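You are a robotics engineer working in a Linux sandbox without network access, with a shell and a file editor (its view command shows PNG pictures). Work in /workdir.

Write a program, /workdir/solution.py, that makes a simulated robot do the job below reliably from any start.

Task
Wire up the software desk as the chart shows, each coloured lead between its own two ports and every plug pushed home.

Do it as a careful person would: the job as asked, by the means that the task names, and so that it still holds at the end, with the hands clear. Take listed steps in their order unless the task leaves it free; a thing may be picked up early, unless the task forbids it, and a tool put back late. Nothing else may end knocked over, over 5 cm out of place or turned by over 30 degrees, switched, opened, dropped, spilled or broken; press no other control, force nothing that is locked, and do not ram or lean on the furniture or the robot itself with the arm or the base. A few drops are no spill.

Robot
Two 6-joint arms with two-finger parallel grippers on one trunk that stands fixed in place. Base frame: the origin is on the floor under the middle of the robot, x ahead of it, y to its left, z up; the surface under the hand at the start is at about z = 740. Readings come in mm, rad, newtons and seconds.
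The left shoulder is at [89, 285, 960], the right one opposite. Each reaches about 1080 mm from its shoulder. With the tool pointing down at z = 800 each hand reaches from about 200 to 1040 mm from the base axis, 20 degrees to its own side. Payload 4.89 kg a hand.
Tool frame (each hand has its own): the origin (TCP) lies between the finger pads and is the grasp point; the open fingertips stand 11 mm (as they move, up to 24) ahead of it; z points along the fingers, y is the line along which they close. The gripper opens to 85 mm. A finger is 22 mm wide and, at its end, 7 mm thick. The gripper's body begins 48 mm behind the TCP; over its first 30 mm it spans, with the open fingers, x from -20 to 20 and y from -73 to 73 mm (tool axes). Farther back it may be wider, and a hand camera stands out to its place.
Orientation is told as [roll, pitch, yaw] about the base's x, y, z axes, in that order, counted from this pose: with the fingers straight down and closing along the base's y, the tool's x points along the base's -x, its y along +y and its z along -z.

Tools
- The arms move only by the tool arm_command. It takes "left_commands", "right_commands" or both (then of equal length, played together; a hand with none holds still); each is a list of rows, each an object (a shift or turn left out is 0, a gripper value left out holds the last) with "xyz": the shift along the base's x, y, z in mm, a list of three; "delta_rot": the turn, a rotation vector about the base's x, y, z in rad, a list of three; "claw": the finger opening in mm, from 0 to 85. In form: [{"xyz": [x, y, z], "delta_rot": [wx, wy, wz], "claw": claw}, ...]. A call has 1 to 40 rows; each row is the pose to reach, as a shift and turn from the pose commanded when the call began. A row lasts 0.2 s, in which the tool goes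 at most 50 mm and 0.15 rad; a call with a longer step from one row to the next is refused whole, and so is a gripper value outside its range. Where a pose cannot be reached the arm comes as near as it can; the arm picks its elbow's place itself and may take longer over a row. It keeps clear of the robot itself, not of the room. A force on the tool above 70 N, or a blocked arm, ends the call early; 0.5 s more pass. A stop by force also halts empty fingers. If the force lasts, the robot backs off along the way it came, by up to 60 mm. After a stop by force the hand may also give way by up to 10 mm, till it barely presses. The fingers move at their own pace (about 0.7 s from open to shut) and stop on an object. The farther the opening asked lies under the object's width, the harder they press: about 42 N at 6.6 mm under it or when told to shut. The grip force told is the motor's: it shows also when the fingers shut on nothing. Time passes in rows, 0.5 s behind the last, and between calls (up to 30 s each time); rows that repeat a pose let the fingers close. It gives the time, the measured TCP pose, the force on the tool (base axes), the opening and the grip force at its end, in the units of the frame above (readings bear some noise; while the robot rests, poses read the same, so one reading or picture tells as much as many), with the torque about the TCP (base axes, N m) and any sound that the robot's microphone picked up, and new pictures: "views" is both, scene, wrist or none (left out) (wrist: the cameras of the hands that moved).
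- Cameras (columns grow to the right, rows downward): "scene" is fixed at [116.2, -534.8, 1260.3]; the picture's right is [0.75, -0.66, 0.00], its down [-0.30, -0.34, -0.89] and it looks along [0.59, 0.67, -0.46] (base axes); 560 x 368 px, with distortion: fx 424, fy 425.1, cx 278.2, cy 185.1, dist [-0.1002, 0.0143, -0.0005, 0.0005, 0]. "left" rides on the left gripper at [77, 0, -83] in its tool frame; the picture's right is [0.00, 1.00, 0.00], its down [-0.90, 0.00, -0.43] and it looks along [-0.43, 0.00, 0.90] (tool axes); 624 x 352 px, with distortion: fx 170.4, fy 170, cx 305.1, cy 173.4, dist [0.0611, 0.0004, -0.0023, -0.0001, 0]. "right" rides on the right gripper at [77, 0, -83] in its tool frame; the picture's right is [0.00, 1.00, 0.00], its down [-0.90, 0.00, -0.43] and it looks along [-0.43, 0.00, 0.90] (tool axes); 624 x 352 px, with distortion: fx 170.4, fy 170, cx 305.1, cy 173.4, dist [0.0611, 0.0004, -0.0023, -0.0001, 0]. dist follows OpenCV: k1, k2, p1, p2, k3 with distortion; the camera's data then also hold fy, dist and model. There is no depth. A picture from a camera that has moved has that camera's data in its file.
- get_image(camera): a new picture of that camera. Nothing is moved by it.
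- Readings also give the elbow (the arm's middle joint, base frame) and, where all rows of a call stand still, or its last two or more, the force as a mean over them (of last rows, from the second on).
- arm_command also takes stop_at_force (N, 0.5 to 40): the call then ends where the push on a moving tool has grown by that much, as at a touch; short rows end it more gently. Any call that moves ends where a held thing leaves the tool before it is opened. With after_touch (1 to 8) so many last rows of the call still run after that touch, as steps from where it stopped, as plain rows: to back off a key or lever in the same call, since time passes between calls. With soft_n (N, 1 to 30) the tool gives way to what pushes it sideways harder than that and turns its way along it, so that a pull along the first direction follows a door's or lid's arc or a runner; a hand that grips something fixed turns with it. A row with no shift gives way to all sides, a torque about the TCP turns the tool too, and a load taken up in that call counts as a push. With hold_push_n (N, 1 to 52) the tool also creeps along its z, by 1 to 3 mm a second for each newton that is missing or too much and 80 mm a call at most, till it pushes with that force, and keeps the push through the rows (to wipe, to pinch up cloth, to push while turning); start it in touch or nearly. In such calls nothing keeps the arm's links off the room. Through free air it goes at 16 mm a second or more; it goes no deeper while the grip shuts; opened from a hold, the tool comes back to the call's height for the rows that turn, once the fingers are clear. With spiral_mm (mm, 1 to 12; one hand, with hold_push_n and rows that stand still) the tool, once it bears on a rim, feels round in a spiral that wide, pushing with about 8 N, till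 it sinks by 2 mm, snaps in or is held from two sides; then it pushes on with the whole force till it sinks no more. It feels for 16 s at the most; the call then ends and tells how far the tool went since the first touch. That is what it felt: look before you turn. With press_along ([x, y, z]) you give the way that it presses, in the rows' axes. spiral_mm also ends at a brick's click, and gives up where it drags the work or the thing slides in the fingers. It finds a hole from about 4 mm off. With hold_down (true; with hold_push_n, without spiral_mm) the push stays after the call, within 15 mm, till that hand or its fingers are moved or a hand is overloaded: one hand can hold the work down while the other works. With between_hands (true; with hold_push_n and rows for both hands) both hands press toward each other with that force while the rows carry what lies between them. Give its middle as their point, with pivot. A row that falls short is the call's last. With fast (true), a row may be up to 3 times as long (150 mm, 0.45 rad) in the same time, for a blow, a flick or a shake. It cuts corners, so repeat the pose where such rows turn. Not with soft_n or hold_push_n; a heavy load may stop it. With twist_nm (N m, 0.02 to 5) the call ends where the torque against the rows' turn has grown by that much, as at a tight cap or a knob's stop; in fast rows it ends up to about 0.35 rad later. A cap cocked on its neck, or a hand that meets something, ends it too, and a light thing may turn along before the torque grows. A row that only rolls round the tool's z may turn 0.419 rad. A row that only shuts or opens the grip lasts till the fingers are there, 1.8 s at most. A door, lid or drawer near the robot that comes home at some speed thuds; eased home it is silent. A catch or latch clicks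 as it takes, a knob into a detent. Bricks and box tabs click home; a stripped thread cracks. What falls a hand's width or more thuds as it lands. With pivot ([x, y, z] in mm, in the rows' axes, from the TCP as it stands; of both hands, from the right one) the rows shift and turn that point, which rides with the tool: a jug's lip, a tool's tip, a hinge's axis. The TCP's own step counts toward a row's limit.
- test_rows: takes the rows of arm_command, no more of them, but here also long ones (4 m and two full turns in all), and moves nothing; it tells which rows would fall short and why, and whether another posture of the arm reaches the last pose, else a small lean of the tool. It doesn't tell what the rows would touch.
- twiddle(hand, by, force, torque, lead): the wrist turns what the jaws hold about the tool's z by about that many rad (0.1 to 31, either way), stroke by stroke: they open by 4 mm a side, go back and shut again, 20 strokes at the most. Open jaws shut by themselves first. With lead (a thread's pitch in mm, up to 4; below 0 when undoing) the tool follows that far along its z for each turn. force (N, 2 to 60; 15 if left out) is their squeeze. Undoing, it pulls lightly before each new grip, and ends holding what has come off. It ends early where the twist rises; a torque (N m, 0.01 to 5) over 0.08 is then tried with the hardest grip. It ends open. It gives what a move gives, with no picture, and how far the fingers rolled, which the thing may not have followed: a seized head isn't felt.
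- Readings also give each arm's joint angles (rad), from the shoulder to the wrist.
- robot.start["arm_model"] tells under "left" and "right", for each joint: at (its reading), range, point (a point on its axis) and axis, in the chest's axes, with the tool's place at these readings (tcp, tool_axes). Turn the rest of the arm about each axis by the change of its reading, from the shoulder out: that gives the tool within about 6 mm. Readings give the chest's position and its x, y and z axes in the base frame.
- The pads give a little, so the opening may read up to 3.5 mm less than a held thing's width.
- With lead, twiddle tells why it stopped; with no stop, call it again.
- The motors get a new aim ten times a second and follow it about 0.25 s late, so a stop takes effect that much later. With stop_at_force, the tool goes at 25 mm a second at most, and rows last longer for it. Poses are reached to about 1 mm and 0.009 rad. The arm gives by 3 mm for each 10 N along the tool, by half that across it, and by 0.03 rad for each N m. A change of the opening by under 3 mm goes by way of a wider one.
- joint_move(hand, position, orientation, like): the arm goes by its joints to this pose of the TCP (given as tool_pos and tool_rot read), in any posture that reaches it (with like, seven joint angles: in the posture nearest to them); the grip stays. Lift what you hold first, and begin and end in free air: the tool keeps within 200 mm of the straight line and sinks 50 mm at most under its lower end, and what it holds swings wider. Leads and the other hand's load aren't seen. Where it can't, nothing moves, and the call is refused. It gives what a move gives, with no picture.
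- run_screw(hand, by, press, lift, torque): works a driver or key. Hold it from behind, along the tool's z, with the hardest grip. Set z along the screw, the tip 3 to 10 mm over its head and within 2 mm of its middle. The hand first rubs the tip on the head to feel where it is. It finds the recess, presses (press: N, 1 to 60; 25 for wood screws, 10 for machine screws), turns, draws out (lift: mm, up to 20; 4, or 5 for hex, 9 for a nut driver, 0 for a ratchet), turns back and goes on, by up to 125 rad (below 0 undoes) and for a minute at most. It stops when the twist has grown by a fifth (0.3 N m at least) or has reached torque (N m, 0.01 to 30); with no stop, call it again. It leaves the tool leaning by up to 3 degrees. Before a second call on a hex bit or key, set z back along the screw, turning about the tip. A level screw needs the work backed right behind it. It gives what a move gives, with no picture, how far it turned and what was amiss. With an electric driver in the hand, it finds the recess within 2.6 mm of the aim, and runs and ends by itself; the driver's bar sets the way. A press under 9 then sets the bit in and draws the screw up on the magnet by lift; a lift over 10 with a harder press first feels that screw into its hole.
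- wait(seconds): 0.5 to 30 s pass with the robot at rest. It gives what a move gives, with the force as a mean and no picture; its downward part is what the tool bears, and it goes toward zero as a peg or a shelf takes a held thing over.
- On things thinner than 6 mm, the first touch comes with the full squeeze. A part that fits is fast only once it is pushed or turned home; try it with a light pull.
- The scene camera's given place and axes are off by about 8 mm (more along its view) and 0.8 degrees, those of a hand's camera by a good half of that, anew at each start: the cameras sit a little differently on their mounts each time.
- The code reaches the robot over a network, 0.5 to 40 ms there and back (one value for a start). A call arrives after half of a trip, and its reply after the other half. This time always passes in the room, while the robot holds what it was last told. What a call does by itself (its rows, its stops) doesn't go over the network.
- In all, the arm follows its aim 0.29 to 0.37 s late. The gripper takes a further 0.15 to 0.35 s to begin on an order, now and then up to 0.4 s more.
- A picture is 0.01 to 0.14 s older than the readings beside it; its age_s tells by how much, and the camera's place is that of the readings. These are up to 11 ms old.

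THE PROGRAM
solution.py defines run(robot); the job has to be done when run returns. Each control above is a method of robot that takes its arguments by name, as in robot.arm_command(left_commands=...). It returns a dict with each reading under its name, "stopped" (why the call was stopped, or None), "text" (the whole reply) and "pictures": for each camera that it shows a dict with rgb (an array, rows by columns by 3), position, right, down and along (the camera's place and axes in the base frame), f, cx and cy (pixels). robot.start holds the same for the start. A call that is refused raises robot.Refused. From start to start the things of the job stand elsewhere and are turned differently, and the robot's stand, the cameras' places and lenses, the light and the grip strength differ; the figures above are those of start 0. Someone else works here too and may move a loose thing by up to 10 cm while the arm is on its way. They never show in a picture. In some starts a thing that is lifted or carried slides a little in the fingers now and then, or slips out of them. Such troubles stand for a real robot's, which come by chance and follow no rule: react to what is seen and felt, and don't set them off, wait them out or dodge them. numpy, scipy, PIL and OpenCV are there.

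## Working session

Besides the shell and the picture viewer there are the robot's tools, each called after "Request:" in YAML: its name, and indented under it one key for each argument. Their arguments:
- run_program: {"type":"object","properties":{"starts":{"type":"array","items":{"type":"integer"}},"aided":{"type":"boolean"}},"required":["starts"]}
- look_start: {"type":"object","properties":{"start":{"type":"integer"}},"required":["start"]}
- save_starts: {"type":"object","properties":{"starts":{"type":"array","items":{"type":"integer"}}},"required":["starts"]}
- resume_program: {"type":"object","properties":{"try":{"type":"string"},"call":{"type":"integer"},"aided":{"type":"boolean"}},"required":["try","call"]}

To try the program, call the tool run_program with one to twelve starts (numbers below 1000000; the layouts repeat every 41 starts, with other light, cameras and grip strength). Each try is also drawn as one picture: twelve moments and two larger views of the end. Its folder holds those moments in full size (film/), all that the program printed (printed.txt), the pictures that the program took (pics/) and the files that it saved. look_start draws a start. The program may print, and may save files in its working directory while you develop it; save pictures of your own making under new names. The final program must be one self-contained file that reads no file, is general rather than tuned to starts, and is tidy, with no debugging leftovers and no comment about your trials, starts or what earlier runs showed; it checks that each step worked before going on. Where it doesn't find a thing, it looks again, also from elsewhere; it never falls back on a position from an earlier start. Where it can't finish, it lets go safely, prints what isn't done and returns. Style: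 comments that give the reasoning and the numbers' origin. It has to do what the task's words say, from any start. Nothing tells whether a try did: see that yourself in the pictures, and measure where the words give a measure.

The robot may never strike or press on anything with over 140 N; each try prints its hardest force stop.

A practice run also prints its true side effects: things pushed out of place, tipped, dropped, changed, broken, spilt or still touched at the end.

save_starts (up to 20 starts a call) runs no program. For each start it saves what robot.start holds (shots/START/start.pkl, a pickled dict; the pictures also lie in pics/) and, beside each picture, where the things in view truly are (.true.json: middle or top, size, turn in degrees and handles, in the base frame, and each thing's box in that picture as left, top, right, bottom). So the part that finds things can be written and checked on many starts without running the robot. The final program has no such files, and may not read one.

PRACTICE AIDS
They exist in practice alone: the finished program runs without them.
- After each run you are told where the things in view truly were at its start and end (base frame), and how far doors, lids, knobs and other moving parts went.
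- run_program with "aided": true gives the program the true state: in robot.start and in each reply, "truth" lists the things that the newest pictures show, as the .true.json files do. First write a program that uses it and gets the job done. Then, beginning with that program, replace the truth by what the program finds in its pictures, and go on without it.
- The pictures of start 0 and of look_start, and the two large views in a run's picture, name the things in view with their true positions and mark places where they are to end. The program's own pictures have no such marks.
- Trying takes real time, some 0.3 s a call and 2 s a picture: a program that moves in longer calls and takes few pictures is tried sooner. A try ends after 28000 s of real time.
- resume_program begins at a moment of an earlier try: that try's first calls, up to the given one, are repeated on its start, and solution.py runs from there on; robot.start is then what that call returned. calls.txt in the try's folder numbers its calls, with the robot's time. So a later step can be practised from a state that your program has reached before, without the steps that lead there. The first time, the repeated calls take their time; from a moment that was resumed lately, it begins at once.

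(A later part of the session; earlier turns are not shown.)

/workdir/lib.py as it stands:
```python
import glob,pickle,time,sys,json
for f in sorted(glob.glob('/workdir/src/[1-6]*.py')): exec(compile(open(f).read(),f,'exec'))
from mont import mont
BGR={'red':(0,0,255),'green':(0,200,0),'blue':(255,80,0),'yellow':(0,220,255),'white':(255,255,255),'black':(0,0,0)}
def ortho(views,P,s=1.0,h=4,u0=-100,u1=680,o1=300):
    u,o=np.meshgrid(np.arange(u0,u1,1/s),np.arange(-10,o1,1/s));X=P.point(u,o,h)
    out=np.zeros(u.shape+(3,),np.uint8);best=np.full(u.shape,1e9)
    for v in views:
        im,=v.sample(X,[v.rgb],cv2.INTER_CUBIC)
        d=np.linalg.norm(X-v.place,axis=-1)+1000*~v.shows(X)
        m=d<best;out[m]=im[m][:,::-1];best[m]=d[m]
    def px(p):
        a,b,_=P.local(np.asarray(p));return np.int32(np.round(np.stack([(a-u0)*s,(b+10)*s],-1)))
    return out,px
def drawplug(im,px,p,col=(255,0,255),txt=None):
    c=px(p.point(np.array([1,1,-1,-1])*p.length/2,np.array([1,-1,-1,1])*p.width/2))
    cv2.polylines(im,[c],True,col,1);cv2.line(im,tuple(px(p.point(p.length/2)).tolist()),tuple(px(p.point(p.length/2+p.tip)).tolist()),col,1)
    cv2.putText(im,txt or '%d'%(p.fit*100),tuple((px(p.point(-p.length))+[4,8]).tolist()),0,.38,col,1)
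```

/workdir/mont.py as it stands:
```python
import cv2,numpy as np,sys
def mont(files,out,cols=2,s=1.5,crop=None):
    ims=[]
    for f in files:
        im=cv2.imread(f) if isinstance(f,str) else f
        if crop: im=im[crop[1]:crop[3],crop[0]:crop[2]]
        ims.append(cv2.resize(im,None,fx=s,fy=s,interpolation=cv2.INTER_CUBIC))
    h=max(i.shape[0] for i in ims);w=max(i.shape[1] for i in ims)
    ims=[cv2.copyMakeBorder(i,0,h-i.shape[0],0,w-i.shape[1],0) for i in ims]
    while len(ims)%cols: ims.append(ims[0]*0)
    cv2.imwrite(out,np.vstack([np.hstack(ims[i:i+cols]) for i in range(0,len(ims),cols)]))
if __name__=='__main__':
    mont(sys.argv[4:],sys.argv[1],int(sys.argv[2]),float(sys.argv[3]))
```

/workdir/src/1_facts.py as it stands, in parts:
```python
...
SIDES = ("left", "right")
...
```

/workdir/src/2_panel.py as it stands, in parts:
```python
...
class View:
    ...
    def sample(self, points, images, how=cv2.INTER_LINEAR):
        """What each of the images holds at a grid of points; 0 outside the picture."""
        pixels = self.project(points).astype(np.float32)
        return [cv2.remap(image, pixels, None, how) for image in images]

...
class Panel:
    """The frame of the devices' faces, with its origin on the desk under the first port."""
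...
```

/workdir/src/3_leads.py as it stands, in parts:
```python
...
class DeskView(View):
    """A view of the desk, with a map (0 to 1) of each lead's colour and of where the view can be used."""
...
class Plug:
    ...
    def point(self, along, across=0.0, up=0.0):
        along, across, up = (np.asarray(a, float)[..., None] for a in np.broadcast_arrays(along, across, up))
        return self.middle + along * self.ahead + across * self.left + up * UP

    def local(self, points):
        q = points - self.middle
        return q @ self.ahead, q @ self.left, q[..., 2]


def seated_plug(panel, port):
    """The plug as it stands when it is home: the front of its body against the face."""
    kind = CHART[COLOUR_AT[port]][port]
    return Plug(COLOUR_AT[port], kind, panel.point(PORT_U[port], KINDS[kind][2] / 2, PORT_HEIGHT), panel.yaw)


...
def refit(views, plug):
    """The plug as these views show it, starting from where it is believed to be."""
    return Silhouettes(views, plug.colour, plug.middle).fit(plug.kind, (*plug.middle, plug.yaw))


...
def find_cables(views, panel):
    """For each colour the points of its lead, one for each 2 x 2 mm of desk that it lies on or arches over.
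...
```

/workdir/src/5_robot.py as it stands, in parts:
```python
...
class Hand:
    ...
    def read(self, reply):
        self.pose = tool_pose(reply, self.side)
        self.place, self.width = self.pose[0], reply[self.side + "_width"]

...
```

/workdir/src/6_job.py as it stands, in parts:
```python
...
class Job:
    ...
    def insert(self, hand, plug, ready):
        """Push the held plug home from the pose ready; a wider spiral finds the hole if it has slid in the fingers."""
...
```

Request:
run_program:
  starts: [0,3]

```text
start 0: the program ran to its end; ended at 877 s after 316 calls; force stops 0; side effects: none; picture: runs/008_start0/film.png
truly, at the start (base frame, mm): red patch lead middle [548.0, 211.0, 743.0]; red banana plug middle [673.0, 229.0, 745.0], turned -92.0 degrees; red banana plug middle [671.0, 185.0, 745.0], turned -92.0 degrees; black patch lead middle [603.0, 356.0, 743.0]; black banana plug middle [728.0, 365.0, 745.0], turned -96.0 degrees; black banana plug middle [723.0, 322.0, 745.0], turned -96.0 degrees; blue patch lead middle [587.0, -9.0, 743.0]; blue network plug middle [700.0, 41.0, 745.0], turned -76.0 degrees; blue network plug middle [710.0, -2.0, 745.0], turned -76.0 degrees; green patch lead middle [568.0, 136.0, 742.0]; green audio plug middle [692.0, 141.0, 744.0], turned -98.0 degrees; green audio plug middle [686.0, 97.0, 744.0], turned -98.0 degrees; yellow patch lead middle [567.0, -236.0, 742.0]; yellow barrel plug middle [682.0, -210.0, 745.0], turned -86.0 degrees; yellow usb plug middle [691.0, -246.0, 744.0], turned -93.0 degrees; white patch lead middle [642.0, -130.0, 742.0]
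truly, at the end (base frame, mm): red patch lead middle [653.0, 273.0, 758.0]; red banana plug middle [772.0, 337.0, 772.0], turned -90.0 degrees; red banana plug middle [772.0, 223.0, 772.0], turned -90.0 degrees; black patch lead middle [655.0, 253.0, 756.0]; black banana plug middle [772.0, 291.0, 772.0], turned -90.0 degrees; black banana plug middle [772.0, 179.0, 772.0], turned -90.0 degrees; blue patch lead middle [664.0, 28.0, 758.0]; blue network plug middle [772.0, 135.0, 772.0], turned -89.0 degrees; blue network plug middle [772.0, -80.0, 772.0], turned -91.0 degrees; green patch lead middle [653.0, 58.0, 756.0]; green audio plug middle [773.0, 91.0, 772.0], turned -90.0 degrees; green audio plug middle [773.0, 29.0, 772.0], turned -90.0 degrees; yellow patch lead middle [659.0, -107.0, 757.0]; yellow barrel plug middle [771.0, -15.0, 772.0], turned -90.0 degrees; yellow usb plug middle [769.0, -194.0, 771.0], turned -87.0 degrees; white patch lead middle [655.0, -183.0, 757.0]
 [0, 1, 2, 4, 5, 6, 9, 10, 11] loose 3:0.62 8:0.93 7:0.76
  connect 8 blue right (360,25,5) yaw -23 | back 19.5 tilt 10 sw 10 open 27 cost 3.1
    take #206 True off [-1.3 -1.4  0.4] w 14.1 F [-0.2, 0.5, 0.6]
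     #211 the right tool went since the first touch: [10.9, 0.2, 1.8] | heard: snap | stopped in row 3 (right hand): sank
    insert #211 True past home [4.9 0.4 1.9] w 14.1
#219 t=636 seated [0, 1, 2, 4, 5, 6, 8, 9, 10, 11] loose 3:0.62 7:0.77
  connect 3 black left (77,349,6) yaw -47 | back 19.5 tilt 10 sw 0 open 20 cost 0.6
The black plug for tester -: it no longer lay where it was seen.
#229 t=662 seated [0, 1, 2, 4, 5, 6, 8, 9, 10, 11] loose 3:0.62 7:0.75
  connect 3 black left (76,350,6) yaw -48 | back 19.5 tilt 5 sw 0 open 20 cost 0.6
The black plug for tester -: it no longer lay where it was seen.
#239 t=687 seated [0, 1, 2, 4, 5, 6, 8, 9, 10, 11] loose 3:0.63 7:0.73
  connect 3 black left (76,347,5) yaw -47 | back 19.5 tilt 10 sw 0 open 20 cost 0.5
The black plug for tester -: it no longer lay where it was seen.
#249 t=713 seated [0, 1, 2, 4, 5, 6, 8, 9, 10, 11] loose 3:0.62 7:0.76
    take #255 False off [0.5 1.2 1.9] w 13.3 F [2.0, 0.4, 3.0]
  TOW (522,75,24) (515,104,24) the fingers did not close on its cable
The yellow plug for speaker 5V: the fingers did not close on its cable.
#263 t=745 seated [0, 1, 2, 4, 5, 6, 8, 9, 10, 11] loose 3:0.61 7:0.57
  connect 3 black left (75,350,6) yaw -48 | back 19.5 tilt 10 sw 0 open 20 cost 0.6
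The black plug for tester -: it no longer lay where it was seen.
#273 t=769 seated [0, 1, 2, 4, 5, 6, 8, 9, 10, 11] loose 3:0.63 7:0.61
    take #278 True off [0.9 0.  0.7] w 3.4 F [0.5, 0.8, 0.1]
  TOW (521,72,24) (515,101,24) None
#287 t=804 seated [0, 1, 2, 4, 5, 6, 8, 9, 10, 11] loose 3:0.63 7:0.92
  connect 7 yellow right (518,59,5) yaw -11 | back 28.5 tilt 10 sw 0 open 20 cost 4.3
    take #293 True off [-1.3 -0.5 -0.7] w 10.0 F [0.3, -0.6, 0.2]
     #297 the right tool went since the first touch: [7.9, 0.4, 0.8] | heard: snap | stopped in row 3 (right hand): sank
    insert #297 True past home [-3.2  0.1  0.8] w 10.0
#305 t=851 seated [0, 1, 2, 4, 5, 6, 7, 8, 9, 10, 11] loose 3:0.61
  connect 3 black left (76,348,6) yaw -46 | back 19.5 tilt 10 sw 0 open 20 cost 0.6
The black plug for tester -: it no longer lay where it was seen.
#315 t=873 seated [0, 1, 2, 4, 5, 6, 7, 8, 9, 10, 11] loose 3:0.61
Not done: black to tester -.
SUMMARY seated 11 tries {3: 7, 7: 1} tows {7: 2} pops 0 clock 877 real 916 cpu 187

start 3: the program ran to its end; ended at 1080 s after 381 calls; force stops 1, the hardest at 70 N; side effects: none; picture: runs/008_start3/film.png
truly, at the start (base frame, mm): red patch lead middle [633.0, 115.0, 743.0]; red banana plug middle [756.0, 142.0, 745.0], turned -88.0 degrees; red banana plug middle [757.0, 98.0, 745.0], turned -87.0 degrees; black patch lead middle [703.0, 223.0, 743.0]; black banana plug middle [810.0, 288.0, 745.0], turned -68.0 degrees; black banana plug middle [826.0, 248.0, 745.0], turned -68.0 degrees; blue patch lead middle [634.0, -69.0, 744.0]; blue network plug middle [752.0, -26.0, 745.0], turned -76.0 degrees; blue network plug middle [755.0, -67.0, 745.0], turned -82.0 degrees; green patch lead middle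 [711.0, 73.0, 742.0]; green audio plug middle [836.0, 90.0, 744.0], turned -115.0 degrees; green audio plug middle [818.0, 50.0, 744.0], turned -115.0 degrees; yellow patch lead middle [678.0, -204.0, 742.0]; yellow barrel plug middle [801.0, -225.0, 745.0], turned -119.0 degrees; yellow usb plug middle [779.0, -263.0, 744.0], turned -119.0 degrees; white patch lead middle [609.0, -129.0, 743.0]
truly, at the end (base frame, mm): red patch lead middle [753.0, 217.0, 758.0]; red banana plug middle [872.0, 287.0, 772.0], turned -90.0 degrees; red banana plug middle [872.0, 173.0, 772.0], turned -90.0 degrees; black patch lead middle [754.0, 199.0, 757.0]; black banana plug middle [872.0, 241.0, 772.0], turned -90.0 degrees; black banana plug middle [872.0, 129.0, 772.0], turned -90.0 degrees; blue patch lead middle [765.0, -22.0, 758.0]; blue network plug middle [873.0, 85.0, 772.0], turned -90.0 degrees; blue network plug middle [872.0, -130.0, 772.0], turned -91.0 degrees; green patch lead middle [766.0, -30.0, 756.0]; green audio plug middle [873.0, 41.0, 772.0], turned -90.0 degrees; green audio plug middle [871.0, -21.0, 772.0], turned -90.0 degrees; yellow patch lead middle [766.0, -179.0, 762.0]; yellow barrel plug middle [871.0, -65.0, 772.0], turned -90.0 degrees; yellow usb plug middle [870.0, -243.0, 772.0], turned -90.0 degrees; white patch lead middle [737.0, -197.0, 755.0]
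-: it no longer lay where it was seen.
#269 t=782 seated [0, 1, 2, 5, 6, 7, 8, 10, 11] loose 3:0.58 4:0.95
    take #275 True off [-0.4 -0.7  1. ] w 2.8 F [0.1, 1.2, -0.6]
  TOW (347,215,24) (325,260,24) None
#284 t=825 seated [0, 1, 2, 5, 6, 7, 8, 10, 11] loose 3:0.59 4:0.94
  connect 4 blue left (299,186,5) yaw 36 | back 28.5 tilt 5 sw 0 open 20 cost 12.9
    take #290 True off [0.4 0.7 0.1] w 14.0 F [0.2, 0.2, 0.3]
     #296 the left tool went since the first touch: [9.9, -0.3, 1.1] | heard: snap | stopped in row 3 (left hand): sank
    insert #296 True past home [ 1.7 -0.4  0.9] w 14.0
#304 t=880 seated [0, 1, 2, 4, 5, 6, 7, 8, 10, 11] loose 3:0.58 9:0.74
    take #311 False off [-0.2  1.   0.4] w 1.3 F [-0.2, 0.8, 0.2]
  TOW (397,152,24) (448,206,24) the fingers did not close on its cable
The white plug for flasher POWER: the fingers did not close on its cable.
#319 t=919 seated [0, 1, 2, 4, 5, 6, 7, 8, 10, 11] loose 9:0.73
    take #326 False off [-0.3  1.3  0.4] w 2.1 F [0.2, -0.6, -0.1]
  TOW (391,150,24) (440,207,24) the fingers did not close on its cable
The white plug for flasher POWER: the fingers did not close on its cable.
#334 t=955 seated [0, 1, 2, 4, 5, 6, 7, 8, 10, 11] loose 3:0.58 9:0.72
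  connect 3 black left (80,350,6) yaw -51 | back 19.5 tilt 5 sw 0 open 20 cost 0.6
The black plug for tester -: it no longer lay where it was seen.
#344 t=981 seated [0, 1, 2, 4, 5, 6, 7, 8, 10, 11] loose 9:0.72
    take #349 False off [-0.2 -0.   0.6] w 1.4 F [0.0, 0.1, -1.1]
  TOW (396,153,24) (445,209,24) the fingers did not close on its cable
The white plug for flasher POWER: the fingers did not close on its cable.
#357 t=1016 seated [0, 1, 2, 4, 5, 6, 7, 8, 10, 11] loose 3:0.58 9:0.73
  connect 3 black left (75,349,6) yaw -49 | back 19.5 tilt 5 sw 0 open 20 cost 0.6
The black plug for tester -: it no longer lay where it was seen.
#367 t=1041 seated [0, 1, 2, 4, 5, 6, 7, 8, 10, 11] loose 3:0.57 9:0.74
  connect 9 white right (333,123,7) yaw 63 | back 22.5 tilt 0 sw 0 open 18 cost 54.4
     #372 stopped in row 1 (right hand): the force on the tool passed its limit at 70 N (the readings are from after the stop)
    take #372 False off [ 2.5 -0.7  4.6] w 4.9 F [1.3, 0.0, 5.3]
The white plug for flasher POWER: the fingers did not close on it.
#380 t=1074 seated [0, 1, 2, 4, 5, 6, 7, 8, 10, 11] loose 3:0.58
Not done: black to tester -, white to flasher POWER.
SUMMARY seated 10 tries {3: 7, 4: 1, 9: 5} tows {4: 3, 9: 3} pops 0 clock 1079 real 1108 cpu 261
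```

```bash
cd /workdir && cut -c1-170 runs/008_start0/printed.txt | grep -v "went since" | head -64; echo; cut -c1-170 runs/008_start3/printed.txt | grep -v "went since" | head -66
cat >> lib.py <<'E'
def load(run):
    log,pose,m,rounds=pickle.load(open(glob.glob(f'/workdir/runs/{run}/log.pkl')[0],'rb'))
    for r in log:
        for p in r['pictures'].values(): p['rgb']=cv2.imdecode(p['rgb'],1)
    return log,Panel(*pose),m,rounds
def round_views(log,P,m,n):
    "views of the survey that ended with call n"
    rs=[];k=n
    while k>0 and len(log[k-1]['pictures'])==2 and len(rs)<5 and abs(log[k-1]['left_tool_rot'][1])<.02: rs.insert(0,log[k-1]);k-=1
    return [DeskView(r,s,P,m[s]) for r in rs for s in SIDES]
E
cat > film.py <<'E'
exec(open('lib.py').read())
log,P,m,rounds=load(sys.argv[1]);sel=eval(sys.argv[2]) if len(sys.argv)>2 else range(len(rounds));s=float(sys.argv[3]) if len(sys.argv)>3 else .62
ims=[]
for i in sel:
    if i>=len(rounds): break
    n,seated=rounds[i][:2];im,px=ortho(round_views(log,P,m,n),P,s,o1=260,u0=-80,u1=660)
    cv2.putText(im,'%d #%d'%(i,n),(15,im.shape[0]-6),0,.5,(255,0,255),1);ims.append(im)
mont(ims,'v/a.png',max(1,int(1900/ims[0].shape[1])),1)
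E
python film.py 008_start3 "range(20)"
```

```text
panel [779.849 337.322 741.495   0.   ]
#7 t=20 seated [] loose 0:0.94 2:0.94 1:0.91 3:0.91 4:0.94 8:0.94 5:0.94 6:0.94 7:0.95 10:0.95 9:0.90 11:0.90
  connect 3 black left (15,65,4) yaw -6 | back 19.5 tilt 10 sw 0 open 20 cost 0.4
    take #12 True off [ 0.3 -0.2 -0. ] w 10.1 F [-0.4, 1.2, -0.1]
    insert #15 True past home [ 3.7 -0.7  0.4] w 10.1
#20 t=63 seated [3] loose 0:0.94 2:0.90 1:0.93 4:0.94 8:0.94 5:0.94 6:0.94 7:0.95 10:0.95 9:0.90 11:0.90
  connect 1 black left (-26,57,4) yaw 34 | back 19.5 tilt 10 sw 0 open 20 cost 0.5
    take #25 True off [ 0.7  1.1 -0.7] w 10.0 F [0.4, 0.4, 0.3]
    insert #28 True past home [ 1.5 -0.2  0.5] w 10.0
#33 t=104 seated [1, 3] loose 0:0.94 2:0.90 4:0.94 8:0.94 5:0.94 6:0.94 7:0.95 10:0.95 9:0.90 11:0.90
  connect 0 red left (107,115,4) yaw -1 | back 19.5 tilt 10 sw 0 open 20 cost 0.5
    take #39 True off [ 1.4 -0.8  0.1] w 10.0 F [-0.6, 0.0, 0.0]
    insert #45 True past home [ 2.  -0.2  1. ] w 10.0
#50 t=149 seated [0, 1, 3] loose 2:0.94 4:0.94 8:0.94 5:0.94 6:0.94 7:0.95 10:0.95 9:0.90 11:0.90
  connect 4 blue left (298,85,5) yaw 13 | back 19.5 tilt 10 sw 0 open 24 cost 1.1
    take #55 True off [-0.8  1.1  1.8] w 14.0 F [-0.7, 0.7, 0.4]
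    insert #59 True past home [ 3.  -1.2  1.1] w 14.0
#64 t=194 seated [0, 1, 3, 4] loose 2:0.94 8:0.93 5:0.86 6:0.94 7:0.94 10:0.95 9:0.90 11:0.90
  connect 2 red left (170,93,5) yaw -40 | back 19.5 tilt 10 sw 0 open 20 cost 2.1
    take #69 True off [-0.3  0.5  0.5] w 10.3 F [0.2, -0.4, -0.7]
    insert #75 True past home [2.1 0.1 1.4] w 10.3
#83 t=253 seated [0, 1, 2, 4] loose 3:0.62 8:0.93 5:0.90 6:0.92 7:0.94 10:0.95 9:0.89 11:0.90
  connect 6 green left (239,100,4) yaw -8 | back 19.5 tilt 10 sw 0 open 19 cost 1.9
    take #88 True off [ 0.7 -0.3 -0.6] w 9.1 F [-0.5, 0.2, 0.4]
    insert #94 True past home [ 3.  -0.6  1.3] w 9.1
#102 t=308 seated [0, 1, 2, 4, 6] loose 3:0.62 8:0.94 5:0.94 7:0.94 10:0.95 9:0.89 11:0.90
  connect 10 yellow right (583,92,3) yaw -2 | back 19.5 tilt 5 sw 0 open 26 cost 1.8
    take #108 True off [-0.2  0.4  0.1] w 16.0 F [0.8, 0.3, -0.2]
    insert #114 True past home [2.7 0.3 1.9] w 16.0
#122 t=363 seated [0, 1, 2, 4, 6, 10] loose 3:0.62 8:0.94 5:0.94 7:0.77 9:0.89 11:0.91
  connect 3 black left (75,347,6) yaw -46 | back 19.5 tilt 10 sw 0 open 20 cost 0.5
The black plug for tester -: it no longer lay where it was seen.
#132 t=398 seated [0, 1, 2, 4, 6, 10] loose 3:0.62 8:0.94 5:0.94 7:0.64 9:0.88 11:0.90
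  connect 11 white right (420,31,5) yaw 34 | back 19.5 tilt 5 sw -20 open 34 cost 4.9
    take #138 True off [ 0.2  0.1 -0.4] w 15.9 F [-0.7, -0.5, 0.0]
    insert #142 True past home [ 4.1 -0.4  0.6] w 15.9
#150 t=456 seated [0, 1, 2, 4, 6, 10, 11] loose 3:0.62 8:0.94 5:0.93 7:0.77 9:0.88
  connect 5 green left (188,77,4) yaw 17 | back 19.5 tilt 10 sw 0 open 19 cost 6.8
    take #156 True off [-0.2  0.3  0.5] w 8.6 F [-1.2, 0.2, -0.3]
    insert #162 True past home [-0.4 -0.3  0.8] w 8.6
#170 t=509 seated [0, 1, 2, 4, 5, 6, 10, 11] loose 3:0.63 8:0.94 7:0.78 9:0.88
  connect 3 black left (76,349,6) yaw -48 | back 19.5 tilt 10 sw 0 open 20 cost 0.5
The black plug for tester -: it no longer lay where it was seen.
#180 t=536 seated [0, 1, 2, 4, 5, 6, 10, 11] loose 3:0.62 8:0.94 7:0.78 9:0.89
  connect 9 white right (385,56,4) yaw 39 | back 16.5 tilt 5 sw 0 open 22 cost 8.1
    take #186 True off [-0.5  0.4 -1.1] w 12.3 F [-0.2, 0.7, -0.2]
    insert #192 True past home [ 3.2 -0.   1.6] w 12.3
#200 t=587 seated [0, 1, 2, 4, 5, 6, 9, 10, 11] loose 3:0.62 8:0.93 7:0.76
  connect 8 blue right (360,25,5) yaw -23 | back 19.5 tilt 10 sw 10 open 27 cost 3.1
    take #206 True off [-1.3 -1.4  0.4] w 14.1 F [-0.2, 0.5, 0.6]
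    insert #211 True past home [4.9 0.4 1.9] w 14.1
#219 t=636 seated [0, 1, 2, 4, 5, 6, 8, 9, 10, 11] loose 3:0.62 7:0.77
  connect 3 black left (77,349,6) yaw -47 | back 19.5 tilt 10 sw 0 open 20 cost 0.6
The black plug for tester -: it no longer lay where it was seen.
#229 t=662 seated [0, 1, 2, 4, 5, 6, 8, 9, 10, 11] loose 3:0.62 7:0.75
  connect 3 black left (76,350,6) yaw -48 | back 19.5 tilt 5 sw 0 open 20 cost 0.6
The black plug for tester -: it no longer lay where it was seen.
#239 t=687 seated [0, 1, 2, 4, 5, 6, 8, 9, 10, 11] loose 3:0.63 7:0.73
  connect 3 black left (76,347,5) yaw -47 | back 19.5 tilt 10 sw 0 open 20 cost 0.5
The black plug for tester -: it no longer lay where it was seen.
#249 t=713 seated [0, 1, 2, 4, 5, 6, 8, 9, 10, 11] loose 3:0.62 7:0.76
    take #255 False off [0.5 1.2 1.9] w 13.3 F [2.0, 0.4, 3.0]
  TOW (522,75,24) (515,104,24) the fingers did not close on its cable
The yellow plug for speaker 5V: the fingers did not close on its cable.

panel [879.746 287.444 740.495  -0.   ]
#7 t=21 seated [] loose 0:0.93 2:0.93 1:0.93 3:0.92 4:0.94 8:0.94 5:0.93 6:0.93 7:0.92 10:0.95 9:0.88 11:0.88
  connect 8 blue right (355,130,5) yaw 8 | back 19.5 tilt 10 sw 0 open 24 cost 1.1
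    take #12 True off [-0.7 -0.6  0.1] w 14.0 F [0.7, -0.4, 0.5]
    insert #18 True past home [ 1.9 -0.1  1.7] w 14.0
#23 t=64 seated [8] loose 0:0.93 2:0.93 1:0.93 3:0.92 4:0.94 5:0.93 6:0.93 7:0.93 10:0.95 9:0.65 11:0.90
  connect 7 yellow right (510,82,4) yaw -29 | back 19.5 tilt 10 sw 0 open 20 cost 1.1
    take #29 True off [-0.5 -0.1  0.1] w 9.8 F [1.2, -0.4, 0.0]
    insert #35 True past home [ 2.7 -0.   1.6] w 9.8
#40 t=111 seated [7, 8] loose 0:0.93 2:0.93 1:0.93 3:0.93 4:0.94 5:0.92 6:0.93 10:0.95 9:0.64 11:0.90
  connect 6 green right (235,68,4) yaw -24 | back 19.5 tilt 10 sw 0 open 19 cost 1.9
    take #45 True off [ 0.3 -1.4  1.2] w 8.9 F [-0.4, -0.4, 0.0]
    insert #51 True past home [2.2 0.5 1.5] w 8.9
#56 t=155 seated [6, 7, 8] loose 0:0.93 2:0.93 1:0.93 3:0.92 4:0.94 5:0.93 10:0.95 9:0.65 11:0.90
  connect 10 yellow right (548,100,4) yaw -47 | back 19.5 tilt 5 sw 0 open 26 cost 1.2
    take #62 True off [ 2.4 -0.  -0.4] w 16.1 F [-0.1, 0.2, -0.5]
    insert #67 True past home [ 1.6 -0.   2.3] w 16.1
#72 t=198 seated [6, 7, 8, 10] loose 0:0.93 2:0.93 1:0.93 3:0.92 4:0.94 5:0.93 9:0.78 11:0.59
  connect 5 green left (197,50,4) yaw 1 | back 16.5 tilt 10 sw 0 open 19 cost 1.8
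    take #79 True off [ 0.1 -0.7 -0.3] w 8.7 F [1.0, -0.7, 0.3]
    insert #83 True past home [ 1.4 -0.5  1.2] w 8.7
#88 t=239 seated [5, 6, 7, 8, 10] loose 0:0.93 2:0.93 1:0.92 3:0.92 4:0.90 9:0.78 11:0.58
  connect 3 black left (43,62,4) yaw 20 | back 19.5 tilt 10 sw 0 open 20 cost 0.4
    take #94 True off [ 0.4 -0.1 -0.2] w 10.1 F [0.5, 0.2, 0.2]
    insert #100 True past home [ 1.7 -0.2  0.6] w 10.1
#108 t=295 seated [3, 5, 6, 7, 8, 10] loose 0:0.93 2:0.94 1:0.87 4:0.90 11:0.87
  connect 1 black left (3,76,3) yaw 31 | back 19.5 tilt 10 sw 0 open 20 cost 0.5
    take #113 True off [0.5 0.5 0.2] w 10.3 F [0.4, 0.0, -0.2]
    insert #116 True past home [ 2.   0.2 -0.1] w 10.3
#121 t=337 seated [1, 3, 5, 6, 7, 8, 10] loose 0:0.87 2:0.93 4:0.90 9:0.79 11:0.58
  connect 2 red left (189,131,4) yaw 2 | back 19.5 tilt 10 sw 0 open 20 cost 0.5
    take #129 True off [0.5 1.3 0.8] w 10.0 F [-0.1, -0.1, 0.3]
    insert #133 True past home [ 1.2 -0.1  1.1] w 10.0
#141 t=397 seated [1, 2, 5, 6, 7, 8, 10] loose 0:0.87 3:0.58 4:0.90 11:0.87
  connect 3 black left (77,350,6) yaw -51 | back 19.5 tilt 5 sw 0 open 20 cost 0.6
The black plug for tester -: it no longer lay where it was seen.
#151 t=434 seated [1, 2, 5, 6, 7, 8, 10] loose 0:0.87 4:0.91 9:0.80 11:0.56
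  connect 0 red left (99,66,5) yaw -6 | back 31.5 tilt 10 sw 0 open 20 cost 4.8
    take #156 True off [ 1.1 -1.2 -0.1] w 9.9 F [-0.5, -0.3, -0.5]
    insert #160 True past home [ 1.1 -0.7  1.2] w 9.9
#168 t=489 seated [0, 1, 2, 5, 6, 7, 8, 10] loose 4:0.90 9:0.80 11:0.56
  connect 9 white right (473,160,7) yaw -17 | back 16.5 tilt 5 sw 0 open 18 cost 7.6
     #172 stopped in row 7 (right hand): the force on the tool changed by as much as was asked; the commanded pose now lies on the row's line, as far along as the tool go
    take #173 False off [ 0.  -1.   2.9] w 15.9 F [-0.2, -0.9, 0.7]
The white plug for flasher POWER: the fingers did not close on it.
#181 t=523 seated [0, 1, 2, 5, 6, 7, 8, 10] loose 4:0.90 11:0.89
  connect 11 white right (471,161,6) yaw -18 | back 16.5 tilt 5 sw 0 open 22 cost 7.4
    take #186 True off [ 0.5 -0.1  2.2] w 15.9 F [-1.5, -1.6, 4.3]
    insert #192 True past home [2.3 0.3 1.6] w 15.9
#200 t=577 seated [0, 1, 2, 5, 6, 7, 8, 10, 11] loose 4:0.90 9:0.87
    take #207 True off [-0.2 -0.2  0. ] w 2.6 F [0.1, -0.6, 0.6]
  TOW (372,202,24) (331,265,24) None
#216 t=628 seated [0, 1, 2, 5, 6, 7, 8, 10, 11] loose 3:0.57 4:0.88
  connect 3 black left (77,351,6) yaw -49 | back 19.5 tilt 5 sw 0 open 20 cost 0.6
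The black plug for tester -: it no longer lay where it was seen.
#226 t=657 seated [0, 1, 2, 5, 6, 7, 8, 10, 11] loose 3:0.59 4:0.88
  connect 3 black left (78,350,6) yaw -50 | back 19.5 tilt 10 sw 0 open 20 cost 0.5
The black plug for tester -: it no longer lay where it was seen.
#236 t=685 seated [0, 1, 2, 5, 6, 7, 8, 10, 11] loose 3:0.57 4:0.88
  connect 3 black left (79,351,6) yaw -51 | back 19.5 tilt 5 sw 0 open 20 cost 0.6
The black plug for tester -: it no longer lay where it was seen.
#246 t=714 seated [0, 1, 2, 5, 6, 7, 8, 10, 11] loose 3:0.57 4:0.88
    take #251 False off [-0.6 -1.2  0.2] w 2.5 F [-0.5, -0.7, 0.8]
  TOW (346,216,24) (324,261,24) the fingers did not close on its cable
The blue plug for tester SERVICE: the fingers did not close on its cable.
#259 t=754 seated [0, 1, 2, 5, 6, 7, 8, 10, 11] loose 3:0.57 4:0.88
```

View /workdir/v/a.png

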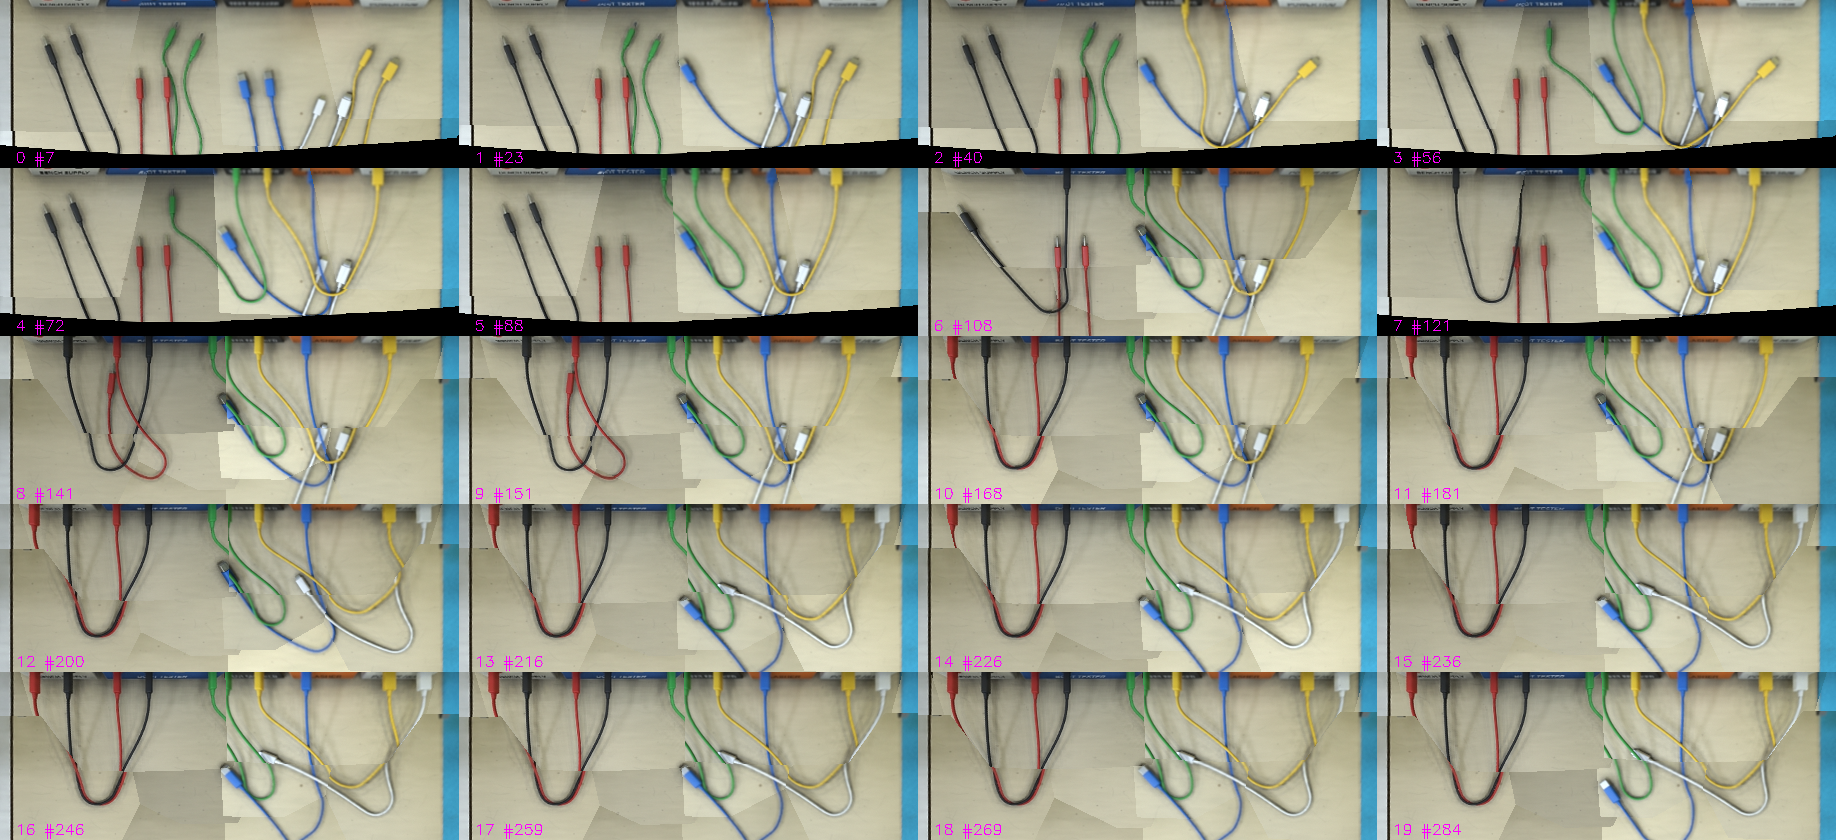

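```bash
cd /workdir && cat > t3.py <<'E'
exec(open('lib.py').read())
for run in ('008_start0','008_start3'):
    log,P,m,rounds=load(run)
    for i in (0,5,9,-1):
        vs=round_views(log,P,m,rounds[i][0])[:4]
        o=[]
        for k in range(12):
            home=seated_plug(P,k);p=refit(vs,home);a,c,z=home.local(p.middle)
            o.append('%d%s:%.2f'%(k,'*'*(k in rounds[i][1]),p.fit)+('(%.0f,%.0f,%.0f)'%(a,c,z) if p.fit>.3 else ''))
        print(run,i,' '.join(o))
log,P,m,rounds=load('008_start3')
for r in log[367:374]: print(r['n'],r['right_tool_pos'],r['right_tool_rot'],r['right_wrist_force'],r['right_width'],list(r['pictures']),r['stopped'])
vs=round_views(log,P,m,rounds[-1][0])[:4]
ims=[cv2.resize(v.rgb[100:260,112:512,::-1],None,fx=1.55,fy=1.55,interpolation=cv2.INTER_CUBIC) for v in (vs[0],vs[2])]
ims+=[cv2.resize(np.uint8(np.dstack([v.maps['black']*255,v.maps['black']*255,v.weights['black']*120])[100:260,112:512]),None,fx=1.55,fy=1.55,interpolation=cv2.INTER_CUBIC) for v in (vs[0],vs[2])]
h=[r for r in log[367:374] if r['pictures']][0]
ims.insert(2,cv2.resize(h['pictures']['right']['rgb'][130:222,190:420,::-1],None,fx=2.7,fy=2.7,interpolation=cv2.INTER_CUBIC))
mont(ims,'v/a.png',3,1)
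E
python t3.py
```

```text
008_start0 0 0:-0.15 1:-0.15 2:-0.15 3:-0.15 4:-0.15 5:-0.15 6:-0.15 7:-0.15 8:-0.15 9:-0.15 10:-0.15 11:-0.15
008_start0 5 0*:0.83(2,0,1) 1*:0.75(5,1,-0) 2*:0.83(2,1,0) 3:0.66(9,-0,-1) 4*:0.80(2,1,1) 5:-0.15 6:-0.15 7:-0.15 8:-0.15 9:-0.15 10:-0.15 11:-0.15
008_start0 9 0*:0.83(2,0,1) 1*:0.76(5,1,0) 2*:0.84(1,0,1) 3:0.66(8,-0,-1) 4*:0.81(1,1,1) 5:-0.15 6*:0.82(1,0,0) 7:-0.15 8:-0.15 9:-0.15 10*:0.74(-1,0,0) 11*:0.79(2,1,2)
008_start0 -1 0*:0.83(2,0,1) 1*:0.75(6,1,-0) 2*:0.83(2,0,1) 3:0.67(8,-0,-1) 4*:0.81(1,0,-0) 5*:0.82(1,0,-0) 6*:0.83(1,0,-0) 7*:0.82(1,1,0) 8*:0.78(2,1,2) 9*:0.78(0,1,1) 10*:0.84(-1,-2,-3) 11*:0.80(2,1,1)
008_start3 0 0:-0.14 1:-0.15 2:-0.15 3:-0.15 4:-0.15 5:-0.15 6:-0.15 7:-0.15 8:-0.15 9:-0.15 10:-0.15 11:-0.15
008_start3 5 0:-0.15 1:-0.15 2:-0.15 3:-0.15 4:-0.15 5*:0.80(2,1,0) 6*:0.81(1,0,0) 7*:0.81(1,1,2) 8*:0.79(1,1,1) 9:-0.15 10*:0.82(-0,0,2) 11:-0.15
008_start3 9 0:-0.15 1*:0.80(2,0,1) 2*:0.83(0,0,1) 3:0.69(6,-0,0) 4:-0.15 5*:0.81(0,1,1) 6*:0.80(2,0,0) 7*:0.81(1,0,1) 8*:0.79(1,1,1) 9:-0.15 10*:0.82(0,0,1) 11:-0.15
008_start3 -1 0*:0.84(0,0,2) 1*:0.77(3,0,1) 2*:0.84(0,1,1) 3:0.65(9,-0,-0) 4*:0.81(1,1,1) 5*:0.80(1,0,0) 6*:0.83(-0,0,-1) 7*:0.81(1,1,1) 8*:0.78(1,1,1) 9:-0.15 10*:0.82(-0,0,0) 11*:0.82(1,1,1)
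368 [752.7, -55.3, 896.8] [0.004, 0.0, 1.108] [0.9, 0.4, 0.8] 17.5 [] None
369 [752.2, -52.0, 815.2] [-0.005, -0.004, 1.106] [-0.1, -0.2, -0.2] 17.5 ['right'] None
370 [751.2, -56.5, 779.2] [-0.003, -0.004, 1.141] [-0.7, 0.5, 0.0] 17.5 [] None
371 [752.3, -56.1, 766.3] [-0.005, -0.007, 1.142] [0.0, 0.7, 4.3] 18.1 [] None
372 [754.1, -56.5, 769.6] [-0.002, -0.002, 1.143] [1.3, 0.0, 5.3] 4.9 [] stopped in row 1 (right hand): the force on the tool passed its limit at 70 N (the readings are from after the stop); the commanded pose is now the measured one
373 [753.4, -56.1, 766.2] [-0.002, 0.0, 1.143] [-0.9, -0.1, -0.3] 19.9 [] None
374 [752.1, -56.1, 810.9] [-0.002, 0.0, 1.143] [-0.2, -0.4, 0.3] 19.9 [] None
```

View /workdir/v/a.png

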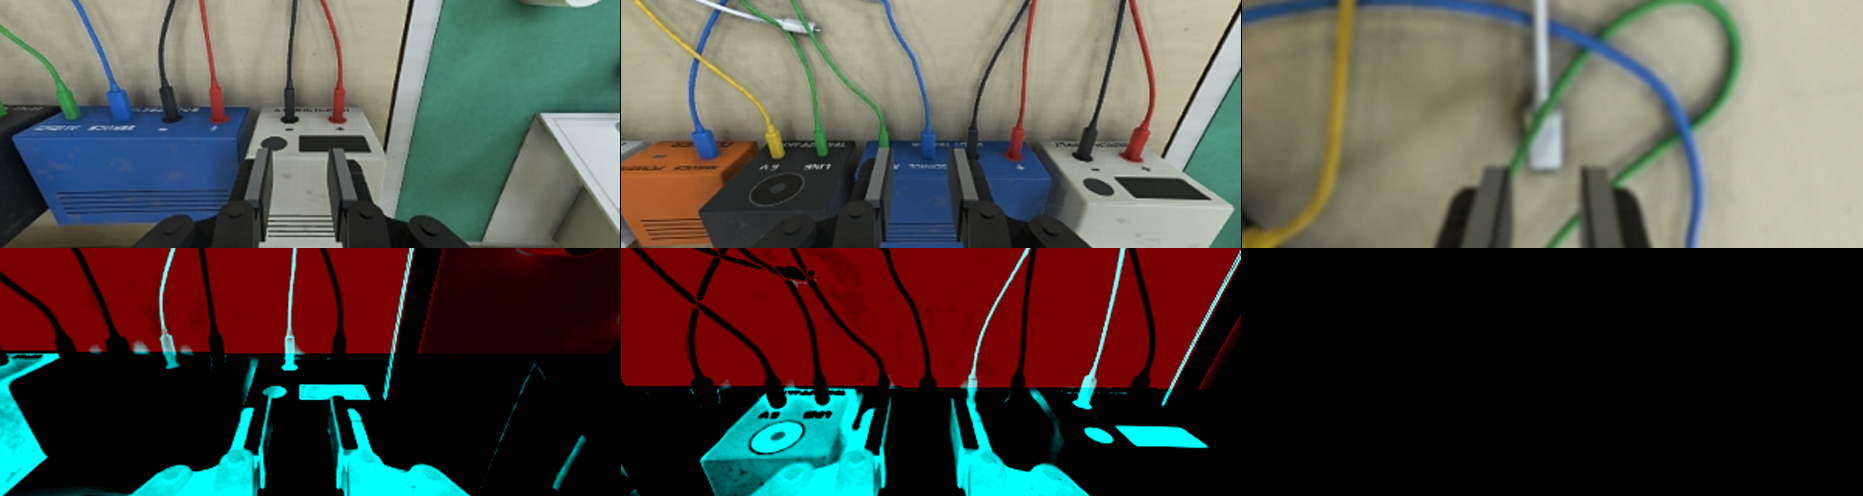

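```bash
cd /workdir && cat > t4.py <<'E'
exec(open('lib.py').read())
ims=[];ims2=[]
for run,i in (('008_start3',5),('008_start3',14),('008_start0',10)):
    log,P,m,rounds=load(run)
    vs=round_views(log,P,m,rounds[i][0])[:4]
    im,px=ortho(vs,P,1.6,u0=200,u1=590,o1=230);cb=find_cables(vs,P)
    im2=im*0+128
    for c,pts in cb.items():
        z=pts[:,2]-P.desk_z
        col=cv2.applyColorMap(np.uint8(np.clip(z/36*255,0,255))[:,None],cv2.COLORMAP_JET)[:,0]
        for q,cc in zip(px(pts),col): cv2.circle(im2,tuple(q.tolist()),1,cc.tolist(),-1)
    ims.append(im);ims2.append(im2)
log,P,m,rounds=load('008_start3');vs=round_views(log,P,m,rounds[5][0])[:4]
z=[]
for v in (vs[1],vs[3],vs[2]):
    u,o=np.meshgrid(np.arange(400,504,1/3),np.arange(125,200,1/3));X=P.point(u,o,5)
    a,w,ww=v.sample(X,[v.rgb,v.maps['white'],v.weights['white']],cv2.INTER_CUBIC)
    z.append(np.hstack([a[...,::-1],np.uint8(np.clip(np.dstack([w*255,w*255,np.maximum(w*255,(1-ww)*200)]),0,255))]))
mont(ims+ims2,'v/a.png',3,1);a=cv2.imread('v/a.png');cv2.imwrite('v/a.png',np.vstack([a,np.hstack(z)[:,:a.shape[1]]]))
E
python t4.py
```

```text
(no output)
```

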